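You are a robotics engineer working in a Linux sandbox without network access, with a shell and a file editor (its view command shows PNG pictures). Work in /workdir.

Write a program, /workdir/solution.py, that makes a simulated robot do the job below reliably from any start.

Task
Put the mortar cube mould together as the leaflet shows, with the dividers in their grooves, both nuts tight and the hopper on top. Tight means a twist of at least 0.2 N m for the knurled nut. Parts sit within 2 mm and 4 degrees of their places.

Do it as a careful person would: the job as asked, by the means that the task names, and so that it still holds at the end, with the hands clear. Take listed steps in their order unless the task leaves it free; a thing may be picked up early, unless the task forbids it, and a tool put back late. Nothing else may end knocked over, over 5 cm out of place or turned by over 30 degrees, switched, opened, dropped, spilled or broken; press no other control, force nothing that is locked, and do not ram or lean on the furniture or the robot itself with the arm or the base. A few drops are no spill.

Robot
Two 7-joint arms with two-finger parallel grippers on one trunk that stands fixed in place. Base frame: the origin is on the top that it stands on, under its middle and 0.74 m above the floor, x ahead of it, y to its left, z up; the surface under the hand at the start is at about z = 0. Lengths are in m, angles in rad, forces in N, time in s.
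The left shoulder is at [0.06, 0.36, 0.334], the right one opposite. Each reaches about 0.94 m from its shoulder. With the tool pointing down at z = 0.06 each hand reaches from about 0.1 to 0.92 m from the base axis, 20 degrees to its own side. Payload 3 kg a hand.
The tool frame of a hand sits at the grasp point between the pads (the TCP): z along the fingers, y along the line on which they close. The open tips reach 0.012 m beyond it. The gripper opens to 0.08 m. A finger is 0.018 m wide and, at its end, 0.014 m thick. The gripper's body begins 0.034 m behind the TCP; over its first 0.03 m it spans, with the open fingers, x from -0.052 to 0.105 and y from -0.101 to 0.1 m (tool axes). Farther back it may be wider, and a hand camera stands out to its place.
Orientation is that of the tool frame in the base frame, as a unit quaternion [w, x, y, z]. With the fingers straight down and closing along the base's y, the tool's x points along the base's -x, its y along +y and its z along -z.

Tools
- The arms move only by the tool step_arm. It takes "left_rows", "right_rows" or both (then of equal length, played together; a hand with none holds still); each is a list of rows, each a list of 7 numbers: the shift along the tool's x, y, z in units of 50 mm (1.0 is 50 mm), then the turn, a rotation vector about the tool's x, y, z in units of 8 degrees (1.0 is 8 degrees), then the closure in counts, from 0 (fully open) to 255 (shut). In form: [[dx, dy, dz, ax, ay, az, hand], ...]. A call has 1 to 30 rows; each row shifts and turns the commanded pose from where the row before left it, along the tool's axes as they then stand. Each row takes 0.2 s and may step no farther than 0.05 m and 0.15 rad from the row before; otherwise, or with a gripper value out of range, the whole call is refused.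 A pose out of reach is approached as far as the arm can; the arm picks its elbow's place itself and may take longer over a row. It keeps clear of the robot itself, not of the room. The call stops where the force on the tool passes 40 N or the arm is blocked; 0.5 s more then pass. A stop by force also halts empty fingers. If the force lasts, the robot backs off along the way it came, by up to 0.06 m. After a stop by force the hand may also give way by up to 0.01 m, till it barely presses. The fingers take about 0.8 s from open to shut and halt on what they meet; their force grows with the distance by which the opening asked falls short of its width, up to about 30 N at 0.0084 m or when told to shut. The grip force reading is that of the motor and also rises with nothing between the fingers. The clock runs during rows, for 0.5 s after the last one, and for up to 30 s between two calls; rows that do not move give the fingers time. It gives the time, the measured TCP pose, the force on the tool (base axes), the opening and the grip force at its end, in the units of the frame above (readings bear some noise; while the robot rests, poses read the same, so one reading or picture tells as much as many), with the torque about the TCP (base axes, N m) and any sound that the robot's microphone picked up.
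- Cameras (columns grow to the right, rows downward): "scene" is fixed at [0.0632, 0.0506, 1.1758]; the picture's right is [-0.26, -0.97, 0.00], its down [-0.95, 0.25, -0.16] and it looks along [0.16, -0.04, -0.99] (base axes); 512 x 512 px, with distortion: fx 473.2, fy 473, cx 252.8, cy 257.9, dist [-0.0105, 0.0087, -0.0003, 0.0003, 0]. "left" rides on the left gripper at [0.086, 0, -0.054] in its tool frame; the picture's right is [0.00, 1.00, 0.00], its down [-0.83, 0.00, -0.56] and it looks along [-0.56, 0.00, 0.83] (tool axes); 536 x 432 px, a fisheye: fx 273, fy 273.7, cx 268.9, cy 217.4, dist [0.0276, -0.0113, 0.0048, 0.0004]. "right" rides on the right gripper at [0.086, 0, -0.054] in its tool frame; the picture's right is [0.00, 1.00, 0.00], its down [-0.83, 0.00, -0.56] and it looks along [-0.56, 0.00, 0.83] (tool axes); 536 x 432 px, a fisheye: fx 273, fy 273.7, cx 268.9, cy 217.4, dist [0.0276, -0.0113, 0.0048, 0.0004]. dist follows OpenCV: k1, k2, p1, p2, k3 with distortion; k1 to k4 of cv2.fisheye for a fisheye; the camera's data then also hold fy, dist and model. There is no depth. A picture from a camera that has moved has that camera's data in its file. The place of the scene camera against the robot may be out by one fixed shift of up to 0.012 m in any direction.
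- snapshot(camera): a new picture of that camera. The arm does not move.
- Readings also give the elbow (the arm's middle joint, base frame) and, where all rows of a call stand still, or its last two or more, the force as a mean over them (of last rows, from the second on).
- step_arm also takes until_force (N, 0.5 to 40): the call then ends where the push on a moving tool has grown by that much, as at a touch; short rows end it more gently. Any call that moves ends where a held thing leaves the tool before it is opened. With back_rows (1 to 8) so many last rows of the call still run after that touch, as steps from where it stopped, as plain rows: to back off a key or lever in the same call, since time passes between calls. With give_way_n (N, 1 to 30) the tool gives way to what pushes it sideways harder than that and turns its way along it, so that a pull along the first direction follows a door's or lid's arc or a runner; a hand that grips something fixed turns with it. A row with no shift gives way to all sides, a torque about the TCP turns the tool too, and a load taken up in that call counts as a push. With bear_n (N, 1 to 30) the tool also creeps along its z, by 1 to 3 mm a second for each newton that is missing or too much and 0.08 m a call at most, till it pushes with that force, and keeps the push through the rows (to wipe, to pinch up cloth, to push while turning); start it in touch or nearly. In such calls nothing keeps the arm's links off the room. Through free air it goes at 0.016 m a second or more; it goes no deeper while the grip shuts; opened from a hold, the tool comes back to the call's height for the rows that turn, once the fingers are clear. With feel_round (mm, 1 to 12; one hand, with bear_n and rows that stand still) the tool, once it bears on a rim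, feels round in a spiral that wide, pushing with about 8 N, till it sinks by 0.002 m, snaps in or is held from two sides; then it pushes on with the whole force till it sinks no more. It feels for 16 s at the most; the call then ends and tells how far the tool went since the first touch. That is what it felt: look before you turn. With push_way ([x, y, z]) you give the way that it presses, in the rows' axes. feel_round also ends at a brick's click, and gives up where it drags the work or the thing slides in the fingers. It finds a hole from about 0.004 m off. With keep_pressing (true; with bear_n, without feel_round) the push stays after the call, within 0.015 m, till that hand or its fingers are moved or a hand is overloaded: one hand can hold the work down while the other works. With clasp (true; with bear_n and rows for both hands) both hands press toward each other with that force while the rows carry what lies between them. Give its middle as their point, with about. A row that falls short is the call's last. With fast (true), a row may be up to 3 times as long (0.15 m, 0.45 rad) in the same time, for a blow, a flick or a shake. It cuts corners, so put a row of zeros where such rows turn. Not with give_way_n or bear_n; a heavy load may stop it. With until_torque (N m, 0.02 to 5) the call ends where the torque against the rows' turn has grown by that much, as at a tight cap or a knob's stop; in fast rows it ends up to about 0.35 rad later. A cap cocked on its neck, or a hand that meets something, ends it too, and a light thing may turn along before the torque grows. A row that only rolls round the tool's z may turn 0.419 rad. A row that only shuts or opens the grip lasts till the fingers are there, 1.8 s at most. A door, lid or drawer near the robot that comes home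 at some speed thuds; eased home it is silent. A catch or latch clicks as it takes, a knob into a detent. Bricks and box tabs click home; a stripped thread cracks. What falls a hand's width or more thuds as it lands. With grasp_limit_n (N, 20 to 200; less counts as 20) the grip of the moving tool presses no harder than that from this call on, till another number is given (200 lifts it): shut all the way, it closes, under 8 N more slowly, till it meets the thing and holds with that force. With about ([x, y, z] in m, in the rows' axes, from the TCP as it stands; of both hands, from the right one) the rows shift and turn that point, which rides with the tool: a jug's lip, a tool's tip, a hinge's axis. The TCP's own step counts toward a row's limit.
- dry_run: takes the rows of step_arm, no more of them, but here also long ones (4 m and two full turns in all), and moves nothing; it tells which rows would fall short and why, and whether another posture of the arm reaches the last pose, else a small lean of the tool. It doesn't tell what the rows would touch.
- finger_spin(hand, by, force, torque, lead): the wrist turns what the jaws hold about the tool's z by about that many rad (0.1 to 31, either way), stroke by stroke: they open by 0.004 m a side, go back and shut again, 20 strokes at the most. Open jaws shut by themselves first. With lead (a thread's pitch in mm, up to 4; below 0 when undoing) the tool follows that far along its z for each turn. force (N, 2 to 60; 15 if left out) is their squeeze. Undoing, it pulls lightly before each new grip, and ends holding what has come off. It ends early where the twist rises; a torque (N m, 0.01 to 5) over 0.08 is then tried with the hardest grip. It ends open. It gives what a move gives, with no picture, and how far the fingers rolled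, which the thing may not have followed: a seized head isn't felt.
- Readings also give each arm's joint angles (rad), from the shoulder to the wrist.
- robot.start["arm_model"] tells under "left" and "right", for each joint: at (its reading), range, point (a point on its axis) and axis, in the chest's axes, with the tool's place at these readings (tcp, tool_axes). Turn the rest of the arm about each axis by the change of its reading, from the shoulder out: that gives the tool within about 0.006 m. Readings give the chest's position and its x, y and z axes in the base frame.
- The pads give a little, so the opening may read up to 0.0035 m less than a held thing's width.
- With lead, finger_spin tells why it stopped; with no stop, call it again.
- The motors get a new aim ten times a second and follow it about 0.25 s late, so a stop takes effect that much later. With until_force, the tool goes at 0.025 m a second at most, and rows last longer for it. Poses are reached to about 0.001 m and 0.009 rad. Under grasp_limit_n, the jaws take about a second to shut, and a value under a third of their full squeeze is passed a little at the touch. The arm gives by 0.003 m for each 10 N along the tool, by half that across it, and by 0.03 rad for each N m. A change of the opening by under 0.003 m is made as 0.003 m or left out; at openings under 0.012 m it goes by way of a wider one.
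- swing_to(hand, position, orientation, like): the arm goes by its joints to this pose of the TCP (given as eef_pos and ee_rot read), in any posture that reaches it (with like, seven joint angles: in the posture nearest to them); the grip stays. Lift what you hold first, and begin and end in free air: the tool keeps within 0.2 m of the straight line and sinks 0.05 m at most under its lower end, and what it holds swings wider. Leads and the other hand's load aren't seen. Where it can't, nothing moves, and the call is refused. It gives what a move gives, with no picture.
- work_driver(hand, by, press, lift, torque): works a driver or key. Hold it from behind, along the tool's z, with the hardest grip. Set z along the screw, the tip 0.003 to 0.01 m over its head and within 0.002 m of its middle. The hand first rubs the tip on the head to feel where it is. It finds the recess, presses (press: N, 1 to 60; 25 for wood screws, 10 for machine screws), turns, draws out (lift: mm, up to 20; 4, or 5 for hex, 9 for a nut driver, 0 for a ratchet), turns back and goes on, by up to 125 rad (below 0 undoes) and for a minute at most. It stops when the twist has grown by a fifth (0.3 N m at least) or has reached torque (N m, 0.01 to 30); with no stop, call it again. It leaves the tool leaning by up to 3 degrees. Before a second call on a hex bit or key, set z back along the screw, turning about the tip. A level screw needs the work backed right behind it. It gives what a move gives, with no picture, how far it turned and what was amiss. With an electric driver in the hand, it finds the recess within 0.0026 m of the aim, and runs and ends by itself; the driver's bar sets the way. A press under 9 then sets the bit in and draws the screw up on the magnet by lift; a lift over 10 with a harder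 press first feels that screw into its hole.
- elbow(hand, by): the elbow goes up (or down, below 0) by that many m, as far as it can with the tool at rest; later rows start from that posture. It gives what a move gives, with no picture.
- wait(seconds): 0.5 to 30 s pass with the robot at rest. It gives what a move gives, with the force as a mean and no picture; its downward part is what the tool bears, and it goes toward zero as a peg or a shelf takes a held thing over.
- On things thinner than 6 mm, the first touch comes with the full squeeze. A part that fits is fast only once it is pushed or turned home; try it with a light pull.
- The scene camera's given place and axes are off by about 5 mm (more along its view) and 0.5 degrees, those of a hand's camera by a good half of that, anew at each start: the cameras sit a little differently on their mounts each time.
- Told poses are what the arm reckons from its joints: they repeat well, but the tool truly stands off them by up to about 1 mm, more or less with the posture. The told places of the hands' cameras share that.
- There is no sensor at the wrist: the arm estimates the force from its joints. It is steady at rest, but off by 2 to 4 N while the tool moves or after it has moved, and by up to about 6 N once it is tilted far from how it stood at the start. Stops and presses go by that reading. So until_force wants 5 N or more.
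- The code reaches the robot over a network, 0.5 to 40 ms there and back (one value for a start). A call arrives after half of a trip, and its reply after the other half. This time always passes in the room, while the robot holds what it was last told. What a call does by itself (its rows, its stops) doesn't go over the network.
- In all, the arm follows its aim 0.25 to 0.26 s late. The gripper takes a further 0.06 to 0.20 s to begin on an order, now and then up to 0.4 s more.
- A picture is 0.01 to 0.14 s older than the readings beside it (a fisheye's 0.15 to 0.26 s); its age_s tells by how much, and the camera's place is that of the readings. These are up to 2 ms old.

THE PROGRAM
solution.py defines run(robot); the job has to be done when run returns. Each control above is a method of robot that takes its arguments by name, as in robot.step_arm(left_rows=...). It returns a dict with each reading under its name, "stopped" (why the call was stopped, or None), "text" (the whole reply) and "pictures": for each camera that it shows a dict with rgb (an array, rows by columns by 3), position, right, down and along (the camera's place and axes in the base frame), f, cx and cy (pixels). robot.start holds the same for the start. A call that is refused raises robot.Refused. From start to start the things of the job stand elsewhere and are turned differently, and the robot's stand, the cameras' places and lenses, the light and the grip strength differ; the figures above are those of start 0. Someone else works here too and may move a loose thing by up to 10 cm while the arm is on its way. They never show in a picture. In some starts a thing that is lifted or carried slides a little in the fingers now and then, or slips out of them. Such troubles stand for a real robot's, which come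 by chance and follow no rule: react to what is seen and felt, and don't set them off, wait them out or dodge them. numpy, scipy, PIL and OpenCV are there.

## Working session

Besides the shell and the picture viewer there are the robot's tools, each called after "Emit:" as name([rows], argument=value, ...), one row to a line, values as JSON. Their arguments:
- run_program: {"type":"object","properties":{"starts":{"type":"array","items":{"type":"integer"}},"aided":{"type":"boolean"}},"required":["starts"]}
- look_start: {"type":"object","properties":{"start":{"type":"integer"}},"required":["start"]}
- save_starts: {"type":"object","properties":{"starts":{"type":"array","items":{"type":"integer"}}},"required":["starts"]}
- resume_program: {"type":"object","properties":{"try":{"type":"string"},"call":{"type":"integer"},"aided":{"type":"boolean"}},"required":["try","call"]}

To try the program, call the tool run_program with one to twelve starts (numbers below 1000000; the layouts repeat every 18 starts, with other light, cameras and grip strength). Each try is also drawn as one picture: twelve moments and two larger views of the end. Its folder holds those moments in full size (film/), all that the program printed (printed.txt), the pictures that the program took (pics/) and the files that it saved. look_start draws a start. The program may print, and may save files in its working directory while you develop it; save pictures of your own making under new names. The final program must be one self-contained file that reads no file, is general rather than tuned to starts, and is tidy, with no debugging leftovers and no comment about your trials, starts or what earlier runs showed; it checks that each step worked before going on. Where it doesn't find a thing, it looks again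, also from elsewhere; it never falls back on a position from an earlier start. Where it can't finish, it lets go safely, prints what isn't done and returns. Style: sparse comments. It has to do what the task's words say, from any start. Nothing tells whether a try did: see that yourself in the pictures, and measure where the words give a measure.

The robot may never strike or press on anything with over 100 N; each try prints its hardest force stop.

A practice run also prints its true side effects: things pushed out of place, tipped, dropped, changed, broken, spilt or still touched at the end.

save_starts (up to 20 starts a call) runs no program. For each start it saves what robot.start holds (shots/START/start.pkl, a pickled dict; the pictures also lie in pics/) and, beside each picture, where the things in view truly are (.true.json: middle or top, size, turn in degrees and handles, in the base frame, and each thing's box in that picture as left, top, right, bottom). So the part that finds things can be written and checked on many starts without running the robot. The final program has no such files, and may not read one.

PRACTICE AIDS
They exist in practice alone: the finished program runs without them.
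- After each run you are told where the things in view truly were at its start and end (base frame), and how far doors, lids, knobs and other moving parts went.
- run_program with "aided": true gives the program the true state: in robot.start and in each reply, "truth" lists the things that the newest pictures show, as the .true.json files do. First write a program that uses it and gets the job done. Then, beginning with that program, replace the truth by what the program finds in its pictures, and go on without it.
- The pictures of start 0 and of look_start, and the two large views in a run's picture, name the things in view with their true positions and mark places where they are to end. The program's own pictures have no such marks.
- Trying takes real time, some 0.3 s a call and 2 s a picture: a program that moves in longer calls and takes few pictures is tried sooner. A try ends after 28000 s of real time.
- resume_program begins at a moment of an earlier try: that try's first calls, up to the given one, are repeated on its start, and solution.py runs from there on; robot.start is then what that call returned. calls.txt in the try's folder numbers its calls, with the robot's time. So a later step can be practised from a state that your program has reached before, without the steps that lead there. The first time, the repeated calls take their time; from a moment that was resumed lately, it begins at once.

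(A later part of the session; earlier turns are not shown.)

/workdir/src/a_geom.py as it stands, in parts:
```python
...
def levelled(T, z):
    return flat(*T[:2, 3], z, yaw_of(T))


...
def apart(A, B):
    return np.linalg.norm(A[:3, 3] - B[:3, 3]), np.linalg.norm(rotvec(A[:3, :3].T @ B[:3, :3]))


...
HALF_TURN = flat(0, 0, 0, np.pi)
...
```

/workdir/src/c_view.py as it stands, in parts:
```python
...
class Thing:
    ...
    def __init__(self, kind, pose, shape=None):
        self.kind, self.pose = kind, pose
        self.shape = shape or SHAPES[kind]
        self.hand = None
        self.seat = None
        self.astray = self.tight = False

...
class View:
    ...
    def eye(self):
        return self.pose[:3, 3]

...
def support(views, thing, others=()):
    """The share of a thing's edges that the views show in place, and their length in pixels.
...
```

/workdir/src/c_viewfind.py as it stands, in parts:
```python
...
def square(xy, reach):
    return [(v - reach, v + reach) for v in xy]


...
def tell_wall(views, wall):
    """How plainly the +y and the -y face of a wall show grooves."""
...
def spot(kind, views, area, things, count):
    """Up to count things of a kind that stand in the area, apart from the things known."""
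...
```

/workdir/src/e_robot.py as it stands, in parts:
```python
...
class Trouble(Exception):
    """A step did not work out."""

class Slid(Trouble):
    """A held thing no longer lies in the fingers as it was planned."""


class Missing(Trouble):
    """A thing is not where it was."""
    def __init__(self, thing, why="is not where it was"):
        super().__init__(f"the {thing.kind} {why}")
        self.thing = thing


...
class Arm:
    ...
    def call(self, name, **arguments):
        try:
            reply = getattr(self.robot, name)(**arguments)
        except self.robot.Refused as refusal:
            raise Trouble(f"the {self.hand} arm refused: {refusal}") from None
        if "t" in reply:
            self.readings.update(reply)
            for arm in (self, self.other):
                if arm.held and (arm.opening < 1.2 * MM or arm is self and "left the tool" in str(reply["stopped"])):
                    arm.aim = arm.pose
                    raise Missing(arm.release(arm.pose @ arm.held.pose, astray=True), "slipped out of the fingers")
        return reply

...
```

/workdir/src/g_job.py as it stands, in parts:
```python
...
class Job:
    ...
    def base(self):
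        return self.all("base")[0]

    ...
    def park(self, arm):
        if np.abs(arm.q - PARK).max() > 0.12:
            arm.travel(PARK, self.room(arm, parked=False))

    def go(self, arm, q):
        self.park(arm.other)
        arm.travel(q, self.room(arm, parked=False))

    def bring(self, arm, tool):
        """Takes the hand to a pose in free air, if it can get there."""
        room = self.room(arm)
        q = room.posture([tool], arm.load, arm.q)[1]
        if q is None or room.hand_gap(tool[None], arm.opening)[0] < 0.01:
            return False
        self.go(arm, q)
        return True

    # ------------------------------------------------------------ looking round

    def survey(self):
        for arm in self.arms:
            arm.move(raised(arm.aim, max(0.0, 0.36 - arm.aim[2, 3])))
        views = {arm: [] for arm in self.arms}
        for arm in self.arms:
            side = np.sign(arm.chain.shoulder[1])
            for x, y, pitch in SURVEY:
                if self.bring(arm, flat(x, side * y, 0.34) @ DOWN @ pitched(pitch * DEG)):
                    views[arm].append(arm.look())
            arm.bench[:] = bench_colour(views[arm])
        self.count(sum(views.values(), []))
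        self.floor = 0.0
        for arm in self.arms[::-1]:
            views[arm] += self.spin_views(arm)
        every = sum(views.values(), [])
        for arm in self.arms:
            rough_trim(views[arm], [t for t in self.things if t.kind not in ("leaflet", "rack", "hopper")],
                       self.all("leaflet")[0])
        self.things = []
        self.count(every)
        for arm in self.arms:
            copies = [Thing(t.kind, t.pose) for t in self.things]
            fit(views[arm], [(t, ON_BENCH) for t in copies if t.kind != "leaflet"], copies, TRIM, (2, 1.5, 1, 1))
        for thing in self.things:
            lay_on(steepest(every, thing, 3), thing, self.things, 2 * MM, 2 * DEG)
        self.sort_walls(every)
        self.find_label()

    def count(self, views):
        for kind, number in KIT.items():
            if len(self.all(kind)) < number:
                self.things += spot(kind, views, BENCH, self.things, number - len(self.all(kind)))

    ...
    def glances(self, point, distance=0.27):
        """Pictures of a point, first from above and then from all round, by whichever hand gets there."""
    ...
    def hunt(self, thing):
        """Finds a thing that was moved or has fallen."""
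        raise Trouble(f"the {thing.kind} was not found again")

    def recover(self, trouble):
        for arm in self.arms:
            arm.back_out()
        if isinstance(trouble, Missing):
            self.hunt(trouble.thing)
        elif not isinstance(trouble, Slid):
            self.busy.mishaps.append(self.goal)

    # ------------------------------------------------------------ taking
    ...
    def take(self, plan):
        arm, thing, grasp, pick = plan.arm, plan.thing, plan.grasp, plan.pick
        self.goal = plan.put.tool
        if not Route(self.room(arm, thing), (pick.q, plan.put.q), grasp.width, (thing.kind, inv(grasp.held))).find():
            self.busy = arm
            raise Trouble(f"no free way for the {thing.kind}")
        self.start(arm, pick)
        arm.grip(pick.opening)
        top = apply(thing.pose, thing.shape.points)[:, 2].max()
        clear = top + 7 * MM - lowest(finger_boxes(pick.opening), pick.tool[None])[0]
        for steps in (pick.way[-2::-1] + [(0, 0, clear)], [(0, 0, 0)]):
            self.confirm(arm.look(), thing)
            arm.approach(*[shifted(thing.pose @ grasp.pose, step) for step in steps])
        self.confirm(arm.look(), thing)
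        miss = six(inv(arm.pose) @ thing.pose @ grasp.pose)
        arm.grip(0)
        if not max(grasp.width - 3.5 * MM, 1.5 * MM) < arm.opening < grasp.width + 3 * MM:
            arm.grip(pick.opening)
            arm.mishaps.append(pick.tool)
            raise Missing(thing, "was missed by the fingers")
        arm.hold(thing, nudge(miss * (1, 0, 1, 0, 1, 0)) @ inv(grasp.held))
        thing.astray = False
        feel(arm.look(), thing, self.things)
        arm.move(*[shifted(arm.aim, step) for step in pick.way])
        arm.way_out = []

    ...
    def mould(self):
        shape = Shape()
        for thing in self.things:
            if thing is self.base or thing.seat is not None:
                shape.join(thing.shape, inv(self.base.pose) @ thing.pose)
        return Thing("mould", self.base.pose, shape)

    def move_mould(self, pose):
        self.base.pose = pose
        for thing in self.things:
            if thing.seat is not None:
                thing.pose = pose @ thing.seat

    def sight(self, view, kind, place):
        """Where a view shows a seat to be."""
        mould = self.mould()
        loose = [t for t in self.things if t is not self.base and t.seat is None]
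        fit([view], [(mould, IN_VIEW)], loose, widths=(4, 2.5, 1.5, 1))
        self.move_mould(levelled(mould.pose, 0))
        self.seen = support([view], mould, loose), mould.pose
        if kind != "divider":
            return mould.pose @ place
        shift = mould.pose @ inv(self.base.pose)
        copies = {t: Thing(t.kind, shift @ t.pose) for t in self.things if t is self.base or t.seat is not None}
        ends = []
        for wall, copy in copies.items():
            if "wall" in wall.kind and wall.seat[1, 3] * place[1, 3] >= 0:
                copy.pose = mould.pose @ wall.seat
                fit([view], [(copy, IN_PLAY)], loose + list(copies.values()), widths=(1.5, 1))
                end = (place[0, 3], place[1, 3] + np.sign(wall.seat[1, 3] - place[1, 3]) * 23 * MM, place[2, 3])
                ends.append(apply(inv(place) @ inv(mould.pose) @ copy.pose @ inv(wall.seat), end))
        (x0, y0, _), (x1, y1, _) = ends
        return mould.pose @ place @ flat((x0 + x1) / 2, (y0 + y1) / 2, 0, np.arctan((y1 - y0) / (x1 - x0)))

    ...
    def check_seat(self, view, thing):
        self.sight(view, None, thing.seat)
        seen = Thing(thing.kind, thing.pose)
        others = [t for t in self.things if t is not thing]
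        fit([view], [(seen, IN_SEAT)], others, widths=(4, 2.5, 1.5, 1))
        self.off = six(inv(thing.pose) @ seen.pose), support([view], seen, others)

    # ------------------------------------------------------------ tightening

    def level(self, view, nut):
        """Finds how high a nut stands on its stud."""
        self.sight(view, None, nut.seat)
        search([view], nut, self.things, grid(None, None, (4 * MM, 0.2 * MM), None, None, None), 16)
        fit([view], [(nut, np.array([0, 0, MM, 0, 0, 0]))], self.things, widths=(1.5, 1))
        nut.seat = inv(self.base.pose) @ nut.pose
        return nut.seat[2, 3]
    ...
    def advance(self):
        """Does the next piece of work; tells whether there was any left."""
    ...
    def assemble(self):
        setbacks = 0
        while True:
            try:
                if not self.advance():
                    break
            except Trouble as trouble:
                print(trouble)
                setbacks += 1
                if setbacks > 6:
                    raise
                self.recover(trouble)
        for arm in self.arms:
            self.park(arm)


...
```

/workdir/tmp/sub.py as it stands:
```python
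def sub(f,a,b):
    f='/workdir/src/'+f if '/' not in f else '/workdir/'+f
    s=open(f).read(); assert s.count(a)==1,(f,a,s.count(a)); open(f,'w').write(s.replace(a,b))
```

View /workdir/tmp/m.png

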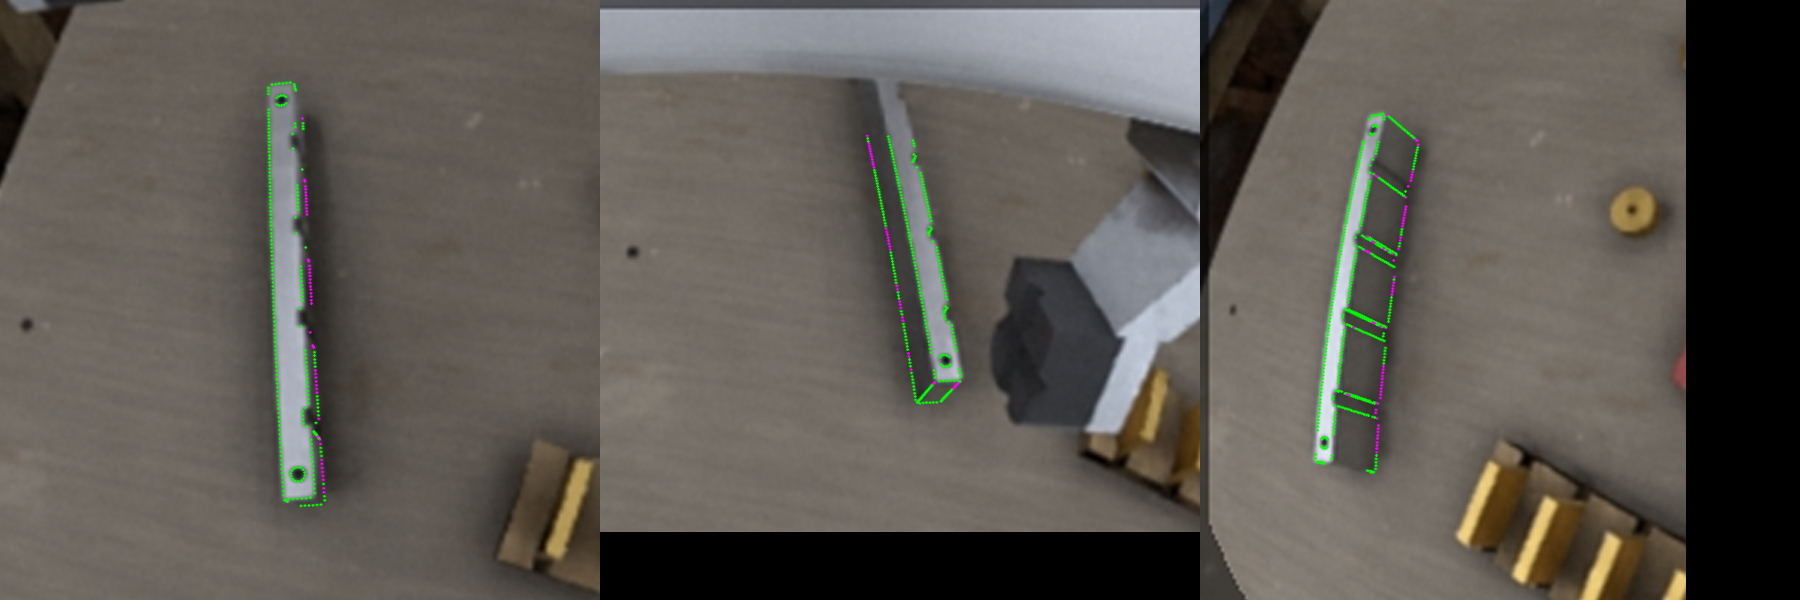

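```bash
cd /workdir && cat > tmp/ed1.py <<'E'
exec(open('tmp/sub.py').read())
sub('e_robot.py','''class Slid(Trouble):''','''class Blocked(Trouble):
    """An arm cannot go where it was to go."""


class Slid(Trouble):''')
sub('e_robot.py','''        self.thing = thing
''','''        thing.lost = True
''')
sub('e_robot.py','raise Trouble(f"the {self.hand} arm refused','raise Blocked(f"the {self.hand} arm refused')
sub('e_robot.py','raise Trouble(f"no free way for','raise Blocked(f"no free way for')
sub('c_view.py','self.astray = self.tight = False','self.astray = self.lost = self.tight = False')
sub('g_job.py','''        self.go(arm, q)
        return True
''','''        try:
            self.go(arm, q)
        except Blocked:
            return False
        return True
''')
sub('g_job.py','''        raise Trouble(f"the {thing.kind} was not found again")
''','''        others = [t for t in self.things if t is not thing]
        views = list(itertools.islice(self.glances(np.r_[thing.xy, 0.02]), 5))
        kind = "wall" if "wall" in thing.kind else thing.kind
        for found in spot(kind, views, square(thing.xy, 0.16), others, 1):
            poses = [found.pose, found.pose @ HALF_TURN]
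            thing.pose = min(poses, key=lambda T: apart(T, thing.pose)[1])
            if thing.kind == "side wall":
                thing.pose = thing.pose @ (np.eye(4), HALF_TURN)[np.argmax(tell_wall(views, thing))]
            thing.lost, thing.seat = False, None
            return self.move_mould(self.base.pose)
        raise RuntimeError(f"the {thing.kind} was not found again")
''')
sub('g_job.py','''        if isinstance(trouble, Missing):
            self.hunt(trouble.thing)
        elif not isinstance(trouble, Slid):
            self.busy.mishaps.append(self.goal)
''','''        if not isinstance(trouble, (Slid, Missing)):
            self.busy.mishaps.append(self.goal)
        for thing in self.things:
            if thing.lost:
                self.hunt(thing)
''')
s=open('src/g_job.py').read()
a=s.index("        setbacks = 0\n"); b=s.index("        for arm in self.arms:\n            self.park(arm)")
s=s[:a]+'''        trouble, setbacks = None, []
        while True:
            try:
                if trouble:
                    self.recover(trouble)
                while self.advance():
                    pass
                break
            except Trouble as error:
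                trouble = error
                print(trouble)
                setbacks.append(sum(t.seat is not None for t in self.things))
                if setbacks.count(setbacks[-1]) > 8:
                    raise
'''+s[b:]
s=s.replace('''        self.move_mould(levelled(mould.pose, 0))
        self.seen = support([view], mould, loose), mould.pose
''','''        self.seen = support([view], mould, loose), mould.pose
        if self.seen[0][0] < 0.35:
            raise Missing(self.base)
        self.move_mould(levelled(mould.pose, 0))
''')
open('src/g_job.py','w').write(s)
E
python tmp/ed1.py; grep -h "# sight" runs/010*/log.txt runs/01[45]*/log.txt | awk '{print substr($3,2)}' | sort -n | head -5 | tr '\n' ' '; ./mk.sh
```

```text
0.70 0.75 0.76 0.76 0.77 
```

Emit:
run_program(starts=[36,37,38,40,42,43,45,46,47,48,49,53])

```text
start 36: the program ran to its end; ended at 1178 s after 772 calls; force stops 1, the hardest at 40 N; side effects: none; picture: runs/016_start36/film.png
truly, at the start (base frame, m): mould base middle [0.359, 0.008, 0.038], turned -97.0 degrees; mould middle wall middle [0.254, 0.052, 0.02], turned -98.0 degrees; mould side wall middle [0.205, 0.033, 0.02], turned -106.0 degrees; mould side wall middle [0.127, -0.229, 0.02], turned -12.0 degrees; mould divider middle [0.486, 0.323, 0.026], turned -97.0 degrees; mould divider middle [0.481, 0.285, 0.026], turned -97.0 degrees; mould divider middle [0.476, 0.247, 0.026], turned -97.0 degrees; mould divider middle [0.471, 0.21, 0.026], turned -97.0 degrees; clamp bar middle [0.471, -0.073, 0.009], turned 165.0 degrees; mould divider middle [0.304, -0.192, 0.026], turned -97.0 degrees; mould divider middle [0.299, -0.23, 0.026], turned -97.0 degrees; mould divider middle [0.294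, -0.268, 0.026], turned -97.0 degrees; mould divider middle [0.289, -0.305, 0.026], turned -97.0 degrees; clamp bar middle [0.252, 0.358, 0.009], turned 22.0 degrees; filling hopper middle [0.457, -0.311, 0.02], turned -118.0 degrees; knurled nut middle [0.568, 0.339, 0.009], turned -61.0 degrees
truly, at the end (base frame, m): mould base middle [0.359, 0.008, 0.038], turned -97.0 degrees; mould middle wall middle [0.359, 0.007, 0.035], turned -97.0 degrees; mould side wall middle [0.306, 0.014, 0.035], turned -97.0 degrees; mould side wall middle [0.413, 0.001, 0.035], turned 83.0 degrees; mould divider middle [0.394, 0.076, 0.035], turned -97.0 degrees; mould divider middle [0.389, 0.028, 0.035], turned 83.0 degrees; mould divider middle [0.33, -0.013, 0.035], turned -97.0 degrees; mould divider middle [0.324, -0.06, 0.035], turned -97.0 degrees; clamp bar middle [0.348, -0.09, 0.056], turned 83.0 degrees; mould divider middle [0.335, 0.035, 0.035], turned 83.0 degrees; mould divider middle [0.341, 0.082, 0.035], turned -97.0 degrees; mould divider middle [0.378, -0.067, 0.035], turned -97.0 degrees; mould divider middle [0.383, -0.02, 0.035], turned 83.0 degrees; clamp bar middle [0.372, 0.106, 0.056], turned 83.0 degrees; filling hopper middle [0.36, 0.009, 0.068], turned 83.0 degrees; knurled nut middle [0.371, 0.105, 0.074], turned 102.0 degrees

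start 37: the program ran to its end; ended at 1018 s after 702 calls; force stops 1, the hardest at 70 N; side effects: none; picture: runs/016_start37/film.png
truly, at the start (base frame, m): mould base middle [0.348, 0.003, 0.038], turned 95.0 degrees; mould middle wall middle [0.139, -0.023, 0.02], turned -94.0 degrees; mould side wall middle [0.253, 0.341, 0.02], turned -97.0 degrees; mould side wall middle [0.144, -0.184, 0.02], turned 6.0 degrees; mould divider middle [0.315, 0.297, 0.026], turned -93.0 degrees; mould divider middle [0.313, 0.259, 0.026], turned -93.0 degrees; mould divider middle [0.31, 0.221, 0.026], turned -93.0 degrees; mould divider middle [0.308, 0.183, 0.026], turned -93.0 degrees; clamp bar middle [0.421, 0.412, 0.009], turned -170.0 degrees; mould divider middle [0.304, -0.227, 0.026], turned -92.0 degrees; mould divider middle [0.303, -0.265, 0.026], turned -92.0 degrees; mould divider middle [0.302, -0.303, 0.026], turned -92.0 degrees; mould divider middle [0.301, -0.341, 0.026], turned -92.0 degrees; clamp bar middle [0.181, 0.232, 0.009], turned -170.0 degrees; filling hopper middle [0.471, -0.388, 0.02], turned -149.0 degrees; knurled nut middle [0.474, -0.035, 0.009], turned -171.0 degrees
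truly, at the end (base frame, m): mould base middle [0.345, 0.002, 0.038], turned 100.0 degrees; mould middle wall middle [0.345, 0.002, 0.035], turned -81.0 degrees; mould side wall middle [0.292, -0.007, 0.035], turned -80.0 degrees; mould side wall middle [0.398, 0.011, 0.035], turned 99.0 degrees; mould divider middle [0.383, -0.064, 0.035], turned -80.0 degrees; mould divider middle [0.33, -0.073, 0.035], turned -80.0 degrees; mould divider middle [0.315, 0.021, 0.035], turned 99.0 degrees; mould divider middle [0.307, 0.068, 0.035], turned -81.0 degrees; clamp bar middle [0.362, -0.095, 0.056], turned 106.0 degrees; mould divider middle [0.322, -0.026, 0.035], turned -80.0 degrees; mould divider middle [0.367, 0.03, 0.035], turned -81.0 degrees; mould divider middle [0.375, -0.017, 0.035], turned -80.0 degrees; mould divider middle [0.359, 0.078, 0.035], turned -81.0 degrees; clamp bar middle [0.329, 0.098, 0.056], turned 97.0 degrees; filling hopper middle [0.471, -0.388, 0.02], turned -149.0 degrees; knurled nut middle [0.361, -0.094, 0.074], turned 27.0 degrees
the base is not where it was
FAILED RuntimeError('the base was not found again')

start 38: the program ran to its end; ended at 145 s after 82 calls; force stops 0; side effects: gang mid is still touched; picture: runs/016_start38/film.png
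truly, at the start (base frame, m): mould base middle [0.383, 0.069, 0.038], turned 73.0 degrees; mould middle wall middle [0.031, 0.155, 0.02], turned -34.0 degrees; mould side wall middle [0.179, 0.225, 0.02], turned -83.0 degrees; mould side wall middle [0.141, -0.19, 0.02], turned -85.0 degrees; mould divider middle [0.243, 0.363, 0.026], turned -91.0 degrees; mould divider middle [0.243, 0.325, 0.026], turned -91.0 degrees; mould divider middle [0.242, 0.287, 0.026], turned -91.0 degrees; mould divider middle [0.242, 0.249, 0.026], turned -91.0 degrees; clamp bar middle [0.534, 0.375, 0.009], turned 8.0 degrees; mould divider middle [0.36, -0.147, 0.026], turned -85.0 degrees; mould divider middle [0.364, -0.185, 0.026], turned -85.0 degrees; mould divider middle [0.367, -0.222, 0.026], turned -85.0 degrees; mould divider middle [0.37, -0.26, 0.026], turned -85.0 degrees; clamp bar middle [0.423, 0.329, 0.009], turned -81.0 degrees; filling hopper middle [0.483, -0.19, 0.02], turned -80.0 degrees; knurled nut middle [0.441, 0.405, 0.009], turned -43.0 degrees
truly, at the end (base frame, m): mould base middle [0.383, 0.069, 0.038], turned 73.0 degrees; mould middle wall middle [0.194, 0.144, 0.115], turned 35.0 degrees; mould side wall middle [0.179, 0.225, 0.02], turned -83.0 degrees; mould side wall middle [0.141, -0.19, 0.02], turned -85.0 degrees; mould divider middle [0.243, 0.363, 0.026], turned -91.0 degrees; mould divider middle [0.243, 0.325, 0.026], turned -91.0 degrees; mould divider middle [0.242, 0.249, 0.026], turned -91.0 degrees; clamp bar middle [0.534, 0.375, 0.009], turned 8.0 degrees; mould divider middle [0.36, -0.147, 0.026], turned -85.0 degrees; mould divider middle [0.364, -0.185, 0.026], turned -85.0 degrees; mould divider middle [0.367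, -0.222, 0.026], turned -85.0 degrees; mould divider middle [0.37, -0.26, 0.026], turned -85.0 degrees; clamp bar middle [0.423, 0.329, 0.009], turned -81.0 degrees; filling hopper middle [0.483, -0.19, 0.02], turned -80.0 degrees; knurled nut middle [0.441, 0.405, 0.009], turned -43.0 degrees; knurled nut middle [0.365, 0.246, 0.009], turned -151.0 degrees
no free way for the middle wall
no free way for the middle wall
no free way for the middle wall
no free way for the middle wall
no free way for the middle wall
no free way for the middle wall
the left arm refused: it found no way there; nothing moved
the left arm refused: it found no way there; nothing moved
the left arm refused: it found no way there; nothing moved
FAILED Blocked('the left arm refused: it found no way there; nothing moved')

start 40: the program ran to its end; ended at 340 s after 260 calls; force stops 0; side effects: none; picture: runs/016_start40/film.png
truly, at the start (base frame, m): mould base middle [0.302, 0.294, 0.038], turned 150.0 degrees; mould middle wall middle [0.057, 0.136, 0.02], turned 103.0 degrees; mould side wall middle [0.044, 0.618, 0.02], turned 121.0 degrees; mould side wall middle [0.199, -0.141, 0.02], turned -152.0 degrees; mould divider middle [0.19, 0.567, 0.026], turned -84.0 degrees; mould divider middle [0.194, 0.529, 0.026], turned -84.0 degrees; mould divider middle [0.198, 0.492, 0.026], turned -84.0 degrees; mould divider middle [0.202, 0.454, 0.026], turned -84.0 degrees; clamp bar middle [0.268, 0.642, 0.009], turned 12.0 degrees; mould divider middle [0.291, 0.076, 0.026], turned -80.0 degrees; mould divider middle [0.297, 0.039, 0.026], turned -80.0 degrees; mould divider middle [0.304, 0.001, 0.026], turned -80.0 degrees; mould divider middle [0.311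, -0.036, 0.026], turned -80.0 degrees; clamp bar middle [0.319, 0.507, 0.009], turned -104.0 degrees; filling hopper middle [0.537, 0.007, 0.02], turned 86.0 degrees; knurled nut middle [0.181, 0.703, 0.009], turned -95.0 degrees
truly, at the end (base frame, m): mould base middle [0.302, 0.294, 0.038], turned 150.0 degrees; mould middle wall middle [0.303, 0.295, 0.035], turned 150.0 degrees; mould side wall middle [0.275, 0.248, 0.035], turned -30.0 degrees; mould side wall middle [0.329, 0.341, 0.035], turned 150.0 degrees; mould divider middle [0.19, 0.567, 0.026], turned -84.0 degrees; mould divider middle [0.194, 0.529, 0.026], turned -84.0 degrees; mould divider middle [0.198, 0.492, 0.026], turned -84.0 degrees; mould divider middle [0.202, 0.454, 0.026], turned -84.0 degrees; clamp bar middle [0.268, 0.642, 0.009], turned 12.0 degrees; mould divider middle [0.291, 0.075, 0.026], turned -80.0 degrees; mould divider middle [0.268, 0.284, 0.035], turned -30.0 degrees; mould divider middle [0.31, 0.26, 0.035], turned -30.0 degrees; mould divider middle [0.351, 0.235, 0.035], turned 150.0 degrees; clamp bar middle [0.319, 0.507, 0.009], turned -104.0 degrees; filling hopper middle [0.537, 0.007, 0.02], turned 86.0 degrees; knurled nut middle [0.181, 0.703, 0.009], turned -95.0 degrees
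the divider has slid in the fingers
no way to move the divider
no way to move the divider
no way to move the divider
no way to move the divider
no way to move the divider
no way to move the divider
no way to move the divider
no way to move the divider
no way to move the divider
FAILED Trouble('no way to move the divider')

start 42: the program ran to its end; ended at 223 s after 143 calls; force stops 0; side effects: gang side0 is still touched; picture: runs/016_start42/film.png
truly, at the start (base frame, m): mould base middle [0.328, 0.091, 0.038], turned -101.0 degrees; mould middle wall middle [0.163, 0.009, 0.02], turned -93.0 degrees; mould side wall middle [0.007, 0.188, 0.02], turned -49.0 degrees; mould side wall middle [0.252, -0.173, 0.02], turned 94.0 degrees; mould divider middle [0.233, 0.416, 0.026], turned -90.0 degrees; mould divider middle [0.234, 0.378, 0.026], turned -90.0 degrees; mould divider middle [0.234, 0.34, 0.026], turned -90.0 degrees; mould divider middle [0.234, 0.302, 0.026], turned -90.0 degrees; clamp bar middle [0.353, 0.307, 0.009], turned -119.0 degrees; mould divider middle [0.101, -0.007, 0.026], turned -94.0 degrees; mould divider middle [0.098, -0.045, 0.026], turned -94.0 degrees; mould divider middle [0.096, -0.082, 0.026], turned -94.0 degrees; mould divider middle [0.094, -0.12, 0.026], turned -94.0 degrees; clamp bar middle [0.459, 0.477, 0.009], turned 141.0 degrees; filling hopper middle [0.42, -0.262, 0.02], turned -4.0 degrees; knurled nut middle [0.349, 0.425, 0.009], turned 110.0 degrees
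truly, at the end (base frame, m): mould base middle [0.328, 0.091, 0.038], turned -101.0 degrees; mould middle wall middle [0.328, 0.091, 0.035], turned 80.0 degrees; mould side wall middle [0.008, 0.187, 0.105], turned -49.0 degrees; mould side wall middle [0.381, 0.081, 0.035], turned 79.0 degrees; mould divider middle [0.233, 0.416, 0.026], turned -90.0 degrees; mould divider middle [0.234, 0.378, 0.026], turned -90.0 degrees; mould divider middle [0.234, 0.34, 0.026], turned -90.0 degrees; mould divider middle [0.234, 0.302, 0.026], turned -90.0 degrees; clamp bar middle [0.353, 0.307, 0.009], turned -119.0 degrees; mould divider middle [0.101, -0.007, 0.026], turned -94.0 degrees; mould divider middle [0.098, -0.045, 0.026], turned -94.0 degrees; mould divider middle [0.096, -0.082, 0.026], turned -94.0 degrees; mould divider middle [0.094, -0.12, 0.026], turned -94.0 degrees; clamp bar middle [0.459, 0.477, 0.009], turned 141.0 degrees; filling hopper middle [0.42, -0.262, 0.02], turned -4.0 degrees; knurled nut middle [0.349, 0.425, 0.009], turned 110.0 degrees
no free way for the side wall
no free way for the side wall
no free way for the side wall
no free way for the side wall
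no free way for the side wall
no free way for the side wall
no free way for the side wall
no free way for the side wall
the left arm refused: it found no way there; nothing moved
FAILED Blocked('the left arm refused: it found no way there; nothing moved')

start 43: the program ran to its end; ended at 241 s after 189 calls; force stops 0; side effects: none; picture: runs/016_start43/film.png
truly, at the start (base frame, m): mould base middle [0.375, -0.057, 0.038], turned 114.0 degrees; mould middle wall middle [0.193, 0.007, 0.02], turned -77.0 degrees; mould side wall middle [0.23, -0.266, 0.02], turned -80.0 degrees; mould divider middle [0.273, 0.23, 0.026], turned -90.0 degrees; mould divider middle [0.273, 0.192, 0.026], turned -90.0 degrees; mould divider middle [0.273, 0.154, 0.026], turned -90.0 degrees; mould divider middle [0.273, 0.116, 0.026], turned -90.0 degrees; clamp bar middle [0.442, 0.194, 0.009], turned 0.0 degrees; mould divider middle [0.387, -0.277, 0.026], turned -80.0 degrees; mould divider middle [0.394, -0.315, 0.026], turned -80.0 degrees; mould divider middle [0.401, -0.352, 0.026], turned -80.0 degrees; mould divider middle [0.408, -0.389, 0.026], turned -80.0 degrees; clamp bar middle [0.352, 0.285, 0.009], turned -150.0 degrees; filling hopper middle [0.543, -0.308, 0.02], turned -62.0 degrees; knurled nut middle [0.243, 0.348, 0.009], turned 175.0 degrees; leaflet middle [0.653, 0.054, 0.133], turned -84.0 degrees
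truly, at the end (base frame, m): mould base middle [0.375, -0.057, 0.038], turned 114.0 degrees; mould middle wall middle [0.375, -0.058, 0.035], turned -65.0 degrees; mould side wall middle [0.424, -0.035, 0.035], turned 115.0 degrees; mould side wall middle [0.207, -0.266, 0.007], turned -83.0 degrees; mould divider middle [0.273, 0.23, 0.026], turned -90.0 degrees; mould divider middle [0.273, 0.192, 0.026], turned -90.0 degrees; mould divider middle [0.273, 0.154, 0.026], turned -90.0 degrees; mould divider middle [0.273, 0.116, 0.026], turned -90.0 degrees; clamp bar middle [0.442, 0.194, 0.009], turned 0.0 degrees; mould divider middle [0.387, -0.277, 0.026], turned -80.0 degrees; mould divider middle [0.394, -0.315, 0.026], turned -80.0 degrees; mould divider middle [0.401, -0.352, 0.026], turned -80.0 degrees; mould divider middle [0.408, -0.389, 0.026], turned -80.0 degrees; clamp bar middle [0.352, 0.285, 0.009], turned -150.0 degrees; filling hopper middle [0.543, -0.308, 0.02], turned -62.0 degrees; knurled nut middle [0.243, 0.348, 0.009], turned 175.0 degrees
the side wall is not where it was
the side wall slipped out of the fingers
FAILED RuntimeError('the side wall was not found again')

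start 45: the program ran to its end; ended at 1710 s after 1143 calls; force stops 2, the hardest at 40 N; side effects: none; picture: runs/016_start45/film.png
truly, at the start (base frame, m): mould base middle [0.371, -0.099, 0.038], turned -1.0 degrees; mould middle wall middle [0.175, -0.107, 0.02], turned -85.0 degrees; mould side wall middle [0.16, 0.174, 0.02], turned -91.0 degrees; mould side wall middle [0.109, -0.112, 0.02], turned 100.0 degrees; mould divider middle [0.328, 0.164, 0.026], turned -65.0 degrees; mould divider middle [0.344, 0.129, 0.026], turned -65.0 degrees; mould divider middle [0.361, 0.095, 0.026], turned -65.0 degrees; mould divider middle [0.377, 0.061, 0.026], turned -65.0 degrees; clamp bar middle [0.575, 0.248, 0.009], turned -171.0 degrees; mould divider middle [0.299, -0.284, 0.026], turned -101.0 degrees; mould divider middle [0.292, -0.322, 0.026], turned -101.0 degrees; mould divider middle [0.285, -0.359, 0.026], turned -101.0 degrees; mould divider middle [0.278, -0.396, 0.026], turned -101.0 degrees; clamp bar middle [0.471, 0.064, 0.009], turned -14.0 degrees; filling hopper middle [0.419, -0.34, 0.02], turned -92.0 degrees; knurled nut middle [0.319, 0.309, 0.009], turned -158.0 degrees
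truly, at the end (base frame, m): mould base middle [0.372, -0.099, 0.038], turned -2.0 degrees; mould middle wall middle [0.371, -0.099, 0.035], turned -1.0 degrees; mould side wall middle [0.373, -0.045, 0.035], turned 178.0 degrees; mould side wall middle [0.37, -0.153, 0.035], turned -2.0 degrees; mould divider middle [0.3, -0.07, 0.035], turned -2.0 degrees; clamp bar middle [0.274, -0.096, 0.056], turned -178.0 degrees; mould divider middle [0.443, -0.127, 0.035], turned -1.0 degrees; clamp bar middle [0.469, -0.102, 0.056], turned -9.0 degrees; filling hopper middle [0.419, -0.34, 0.02], turned -92.0 degrees; knurled nut middle [0.274, -0.096, 0.074], turned 168.0 degrees; knurled nut middle [0.469, -0.102, 0.074], turned -42.0 degrees; divider holder middle [0.289, -0.34, 0.009], turned -101.0 degrees; leaflet middle [0.635, -0.097, 0.133], turned -91.0 degrees
the divider does not go in
the divider has slid in the fingers
the nut is not where it was
the hopper is not where it was
the hopper is not where it was
the hopper is not where it was
the hopper is not where it was
the hopper is not where it was
the hopper is not where it was
the hopper is not where it was
the hopper is not where it was
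the hopper is not where it was
FAILED Missing('the hopper is not where it was')

start 46: the program ran to its end; ended at 132 s after 93 calls; force stops 0; side effects: none; picture: runs/016_start46/film.png
truly, at the start (base frame, m): mould base middle [0.427, 0.004, 0.038], turned -94.0 degrees; mould middle wall middle [0.157, -0.08, 0.02], turned 90.0 degrees; mould side wall middle [0.234, 0.243, 0.02], turned -84.0 degrees; mould side wall middle [0.259, -0.129, 0.02], turned -89.0 degrees; mould divider middle [0.315, 0.284, 0.026], turned -74.0 degrees; mould divider middle [0.325, 0.247, 0.026], turned -74.0 degrees; mould divider middle [0.335, 0.211, 0.026], turned -74.0 degrees; mould divider middle [0.346, 0.174, 0.026], turned -74.0 degrees; clamp bar middle [0.352, 0.393, 0.009], turned -99.0 degrees; mould divider middle [0.326, -0.175, 0.026], turned -85.0 degrees; mould divider middle [0.33, -0.213, 0.026], turned -85.0 degrees; mould divider middle [0.333, -0.251, 0.026], turned -85.0 degrees; mould divider middle [0.336, -0.289, 0.026], turned -85.0 degrees; clamp bar middle [-0.002, 0.22, 0.009], turned -89.0 degrees; filling hopper middle [0.484, -0.265, 0.02], turned -88.0 degrees; knurled nut middle [0.143, 0.193, 0.009], turned 13.0 degrees
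truly, at the end (base frame, m): mould base middle [0.427, 0.004, 0.038], turned -94.0 degrees; mould middle wall middle [0.408, -0.005, 0.035], turned 87.0 degrees; mould side wall middle [0.234, 0.243, 0.02], turned -84.0 degrees; mould side wall middle [0.259, -0.129, 0.02], turned -89.0 degrees; mould divider middle [0.315, 0.284, 0.026], turned -74.0 degrees; mould divider middle [0.325, 0.247, 0.026], turned -74.0 degrees; mould divider middle [0.335, 0.211, 0.026], turned -74.0 degrees; mould divider middle [0.346, 0.174, 0.026], turned -74.0 degrees; clamp bar middle [0.352, 0.393, 0.009], turned -99.0 degrees; mould divider middle [0.326, -0.175, 0.026], turned -85.0 degrees; mould divider middle [0.33, -0.213, 0.026], turned -85.0 degrees; mould divider middle [0.333, -0.251, 0.026], turned -85.0 degrees; mould divider middle [0.336, -0.289, 0.026], turned -85.0 degrees; clamp bar middle [-0.002, 0.22, 0.009], turned -89.0 degrees; filling hopper middle [0.484, -0.265, 0.02], turned -88.0 degrees; knurled nut middle [0.143, 0.193, 0.009], turned 13.0 degrees
the middle wall slipped out of the fingers
FAILED RuntimeError('the middle wall was not found again')

start 47: the program ran to its end; ended at 1048 s after 717 calls; force stops 2, the hardest at 54 N; side effects: none; picture: runs/016_start47/film.png
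truly, at the start (base frame, m): mould base middle [0.427, -0.075, 0.038], turned -97.0 degrees; mould middle wall middle [0.136, -0.073, 0.02], turned 178.0 degrees; mould side wall middle [0.145, 0.106, 0.02], turned -15.0 degrees; mould side wall middle [0.51, -0.445, 0.02], turned -178.0 degrees; mould divider middle [0.294, 0.199, 0.026], turned -86.0 degrees; mould divider middle [0.297, 0.161, 0.026], turned -86.0 degrees; mould divider middle [0.3, 0.123, 0.026], turned -86.0 degrees; mould divider middle [0.302, 0.085, 0.026], turned -86.0 degrees; clamp bar middle [0.449, 0.321, 0.009], turned 169.0 degrees; mould divider middle [0.28, -0.285, 0.026], turned -81.0 degrees; mould divider middle [0.286, -0.323, 0.026], turned -81.0 degrees; mould divider middle [0.292, -0.36, 0.026], turned -81.0 degrees; mould divider middle [0.298, -0.398, 0.026], turned -81.0 degrees; clamp bar middle [0.431, 0.216, 0.009], turned -77.0 degrees; filling hopper middle [0.444, -0.328, 0.02], turned -86.0 degrees; knurled nut middle [0.173, 0.241, 0.009], turned -129.0 degrees
truly, at the end (base frame, m): mould base middle [0.481, -0.062, 0.038], turned -40.0 degrees; mould middle wall middle [0.482, -0.062, 0.035], turned -40.0 degrees; mould side wall middle [0.447, -0.103, 0.035], turned -40.0 degrees; mould side wall middle [0.516, -0.021, 0.035], turned 140.0 degrees; mould divider middle [0.48, -0.026, 0.035], turned 140.0 degrees; mould divider middle [0.554, -0.087, 0.035], turned -40.0 degrees; mould divider middle [0.517, -0.057, 0.035], turned -40.0 degrees; mould divider middle [0.443, 0.005, 0.035], turned 140.0 degrees; clamp bar middle [0.405, 0.001, 0.057], turned 150.0 degrees; mould divider middle [0.409, -0.036, 0.035], turned 140.0 degrees; mould divider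 middle [0.52, -0.128, 0.035], turned 140.0 degrees; mould divider middle [0.483, -0.098, 0.035], turned 140.0 degrees; mould divider middle [0.446, -0.067, 0.035], turned 140.0 degrees; clamp bar middle [0.558, -0.124, 0.056], turned -31.0 degrees; filling hopper middle [0.444, -0.328, 0.02], turned -86.0 degrees; knurled nut middle [0.406, 0.001, 0.075], turned -164.0 degrees
the divider has slid in the fingers
the clamp bar is not where it was
the left arm refused: it found no way there; nothing moved
the nut is not on its stud
no way to move the nut
no way to move the nut
no way to move the nut
no way to move the nut
no way to move the nut
no way to move the nut
no way to move the nut
no way to move the nut
FAILED Trouble('no way to move the nut')

start 48: the program ran to its end; ended at 1706 s after 1314 calls; force stops 0; side effects: gang hopper is still touched; picture: runs/016_start48/film.png
truly, at the start (base frame, m): mould base middle [0.391, 0.224, 0.038], turned -86.0 degrees; mould middle wall middle [0.25, 0.217, 0.02], turned 89.0 degrees; mould side wall middle [0.171, 0.563, 0.02], turned 134.0 degrees; mould side wall middle [0.221, -0.16, 0.02], turned 98.0 degrees; mould divider middle [0.37, 0.508, 0.026], turned -97.0 degrees; mould divider middle [0.365, 0.47, 0.026], turned -97.0 degrees; mould divider middle [0.36, 0.433, 0.026], turned -97.0 degrees; mould divider middle [0.355, 0.395, 0.026], turned -97.0 degrees; clamp bar middle [0.129, 0.222, 0.009], turned -86.0 degrees; mould divider middle [0.313, 0.023, 0.026], turned -86.0 degrees; mould divider middle [0.316, -0.015, 0.026], turned -86.0 degrees; mould divider middle [0.319, -0.053, 0.026], turned -86.0 degrees; mould divider middle [0.322, -0.091, 0.026], turned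 -86.0 degrees; clamp bar middle [0.523, 0.518, 0.009], turned -143.0 degrees; filling hopper middle [0.508, -0.116, 0.02], turned -170.0 degrees; knurled nut middle [0.448, 0.418, 0.009], turned -78.0 degrees
truly, at the end (base frame, m): mould base middle [0.39, 0.224, 0.038], turned -87.0 degrees; mould middle wall middle [0.39, 0.224, 0.035], turned -87.0 degrees; mould side wall middle [0.336, 0.221, 0.035], turned -87.0 degrees; mould side wall middle [0.443, 0.227, 0.035], turned 93.0 degrees; mould divider middle [0.367, 0.151, 0.035], turned -87.0 degrees; mould divider middle [0.365, 0.199, 0.035], turned -87.0 degrees; mould divider middle [0.362, 0.247, 0.035], turned -87.0 degrees; mould divider middle [0.36, 0.295, 0.035], turned -88.0 degrees; clamp bar middle [0.385, 0.321, 0.056], turned -92.0 degrees; mould divider middle [0.42, 0.154, 0.035], turned -87.0 degrees; mould divider middle [0.416, 0.25, 0.035], turned -87.0 degrees; mould divider middle [0.418, 0.202, 0.035], turned 93.0 degrees; mould divider middle [0.413, 0.297, 0.035], turned 93.0 degrees; clamp bar middle [0.394, 0.126, 0.056], turned -94.0 degrees; filling hopper middle [0.39, 0.225, 0.098], turned 93.0 degrees; knurled nut middle [0.385, 0.322, 0.073], turned -37.0 degrees
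the hopper does not go in
the hopper does not go in
the hopper does not go in
the hopper does not go in
the hopper does not go in
the hopper does not go in
the hopper does not go in
the hopper does not go in
the hopper does not go in
FAILED Trouble('the hopper does not go in')

start 49: the program ran to its end; ended at 1659 s after 1321 calls; force stops 2, the hardest at 40 N; side effects: gang hopper is still touched; picture: runs/016_start49/film.png
truly, at the start (base frame, m): mould base middle [0.44, -0.185, 0.038], turned -178.0 degrees; mould middle wall middle [0.23, -0.25, 0.02], turned -99.0 degrees; mould side wall middle [0.14, 0.109, 0.02], turned -23.0 degrees; mould side wall middle [0.238, -0.498, 0.02], turned 102.0 degrees; mould divider middle [0.397, 0.17, 0.026], turned -97.0 degrees; mould divider middle [0.392, 0.132, 0.026], turned -97.0 degrees; mould divider middle [0.387, 0.095, 0.026], turned -97.0 degrees; mould divider middle [0.382, 0.057, 0.026], turned -97.0 degrees; clamp bar middle [0.574, 0.204, 0.009], turned -76.0 degrees; mould divider middle [0.369, -0.341, 0.026], turned -85.0 degrees; mould divider middle [0.373, -0.379, 0.026], turned -85.0 degrees; mould divider middle [0.376, -0.417, 0.026], turned -85.0 degrees; mould divider middle [0.38, -0.455, 0.026], turned -85.0 degrees; clamp bar middle [0.61, 0.155, 0.009], turned 96.0 degrees; filling hopper middle [0.503, -0.363, 0.02], turned -88.0 degrees; knurled nut middle [0.281, 0.098, 0.009], turned -130.0 degrees
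truly, at the end (base frame, m): mould base middle [0.44, -0.185, 0.038], turned -178.0 degrees; mould middle wall middle [0.44, -0.185, 0.035], turned 2.0 degrees; mould side wall middle [0.442, -0.238, 0.035], turned 2.0 degrees; mould side wall middle [0.438, -0.131, 0.035], turned -178.0 degrees; mould divider middle [0.465, -0.21, 0.035], turned 2.0 degrees; mould divider middle [0.417, -0.212, 0.035], turned -178.0 degrees; mould divider middle [0.513, -0.208, 0.035], turned -178.0 degrees; mould divider middle [0.369, -0.214, 0.035], turned -178.0 degrees; clamp bar middle [0.342, -0.189, 0.056], turned -171.0 degrees; mould divider middle [0.511, -0.155, 0.035], turned 2.0 degrees; mould divider middle [0.415, -0.159, 0.035], turned 3.0 degrees; mould divider middle [0.367, -0.161, 0.035], turned 3.0 degrees; mould divider middle [0.463, -0.157, 0.035], turned 2.0 degrees; clamp bar middle [0.538, -0.181, 0.056], turned 175.0 degrees; filling hopper middle [0.44, -0.184, 0.098], turned -178.0 degrees; knurled nut middle [0.342, -0.189, 0.073], turned -5.0 degrees
the hopper does not go in
the hopper does not go in
the hopper does not go in
the hopper does not go in
the hopper does not go in
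the hopper does not go in
the hopper does not go in
the hopper does not go in
the hopper does not go in
FAILED Trouble('the hopper does not go in')

start 53: the program ran to its end; ended at 859 s after 653 calls; force stops 1, the hardest at 44 N; side effects: none; picture: runs/016_start53/film.png
truly, at the start (base frame, m): mould base middle [0.409, -0.161, 0.038], turned -79.0 degrees; mould middle wall middle [0.143, -0.061, 0.02], turned -50.0 degrees; mould side wall middle [0.181, 0.191, 0.02], turned -161.0 degrees; mould side wall middle [0.311, -0.486, 0.02], turned -47.0 degrees; mould divider middle [0.35, 0.138, 0.026], turned -92.0 degrees; mould divider middle [0.349, 0.1, 0.026], turned -92.0 degrees; mould divider middle [0.348, 0.062, 0.026], turned -92.0 degrees; mould divider middle [0.347, 0.024, 0.026], turned -92.0 degrees; clamp bar middle [0.227, -0.272, 0.009], turned 89.0 degrees; mould divider middle [0.41, -0.362, 0.026], turned -77.0 degrees; mould divider middle [0.418, -0.399, 0.026], turned -77.0 degrees; mould divider middle [0.426, -0.436, 0.026], turned -77.0 degrees; mould divider middle [0.435, -0.473, 0.026], turned -77.0 degrees; clamp bar middle [0.538, 0.134, 0.009], turned -97.0 degrees; filling hopper middle [0.542, -0.414, 0.02], turned 102.0 degrees; knurled nut middle [0.217, -0.198, 0.009], turned 34.0 degrees
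truly, at the end (base frame, m): mould base middle [0.469, -0.144, 0.038], turned -42.0 degrees; mould middle wall middle [0.47, -0.144, 0.035], turned 138.0 degrees; mould side wall middle [0.433, -0.184, 0.035], turned -43.0 degrees; mould side wall middle [0.506, -0.105, 0.035], turned 138.0 degrees; mould divider middle [0.47, -0.108, 0.035], turned 137.0 degrees; mould divider middle [0.505, -0.212, 0.035], turned 137.0 degrees; mould divider middle [0.434, -0.076, 0.035], turned -43.0 degrees; mould divider middle [0.505, -0.14, 0.035], turned 137.0 degrees; clamp bar middle [0.541, -0.21, 0.056], turned -43.0 degrees; mould divider middle [0.469, -0.18, 0.035], turned 137.0 degrees; mould divider middle [0.434, -0.147, 0.035], turned -43.0 degrees; mould divider middle [0.398, -0.115, 0.035], turned 137.0 degrees; mould divider middle [0.541, -0.173, 0.035], turned -42.0 degrees; clamp bar middle [0.396, -0.078, 0.056], turned -31.0 degrees; filling hopper middle [0.542, -0.414, 0.02], turned 102.0 degrees; knurled nut middle [0.397, -0.078, 0.075], turned -35.0 degrees
the divider slipped out of the fingers
the nut is not on its stud
the nut is not where it was
the nut is not where it was
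FAILED RuntimeError('the nut was not found again')
```

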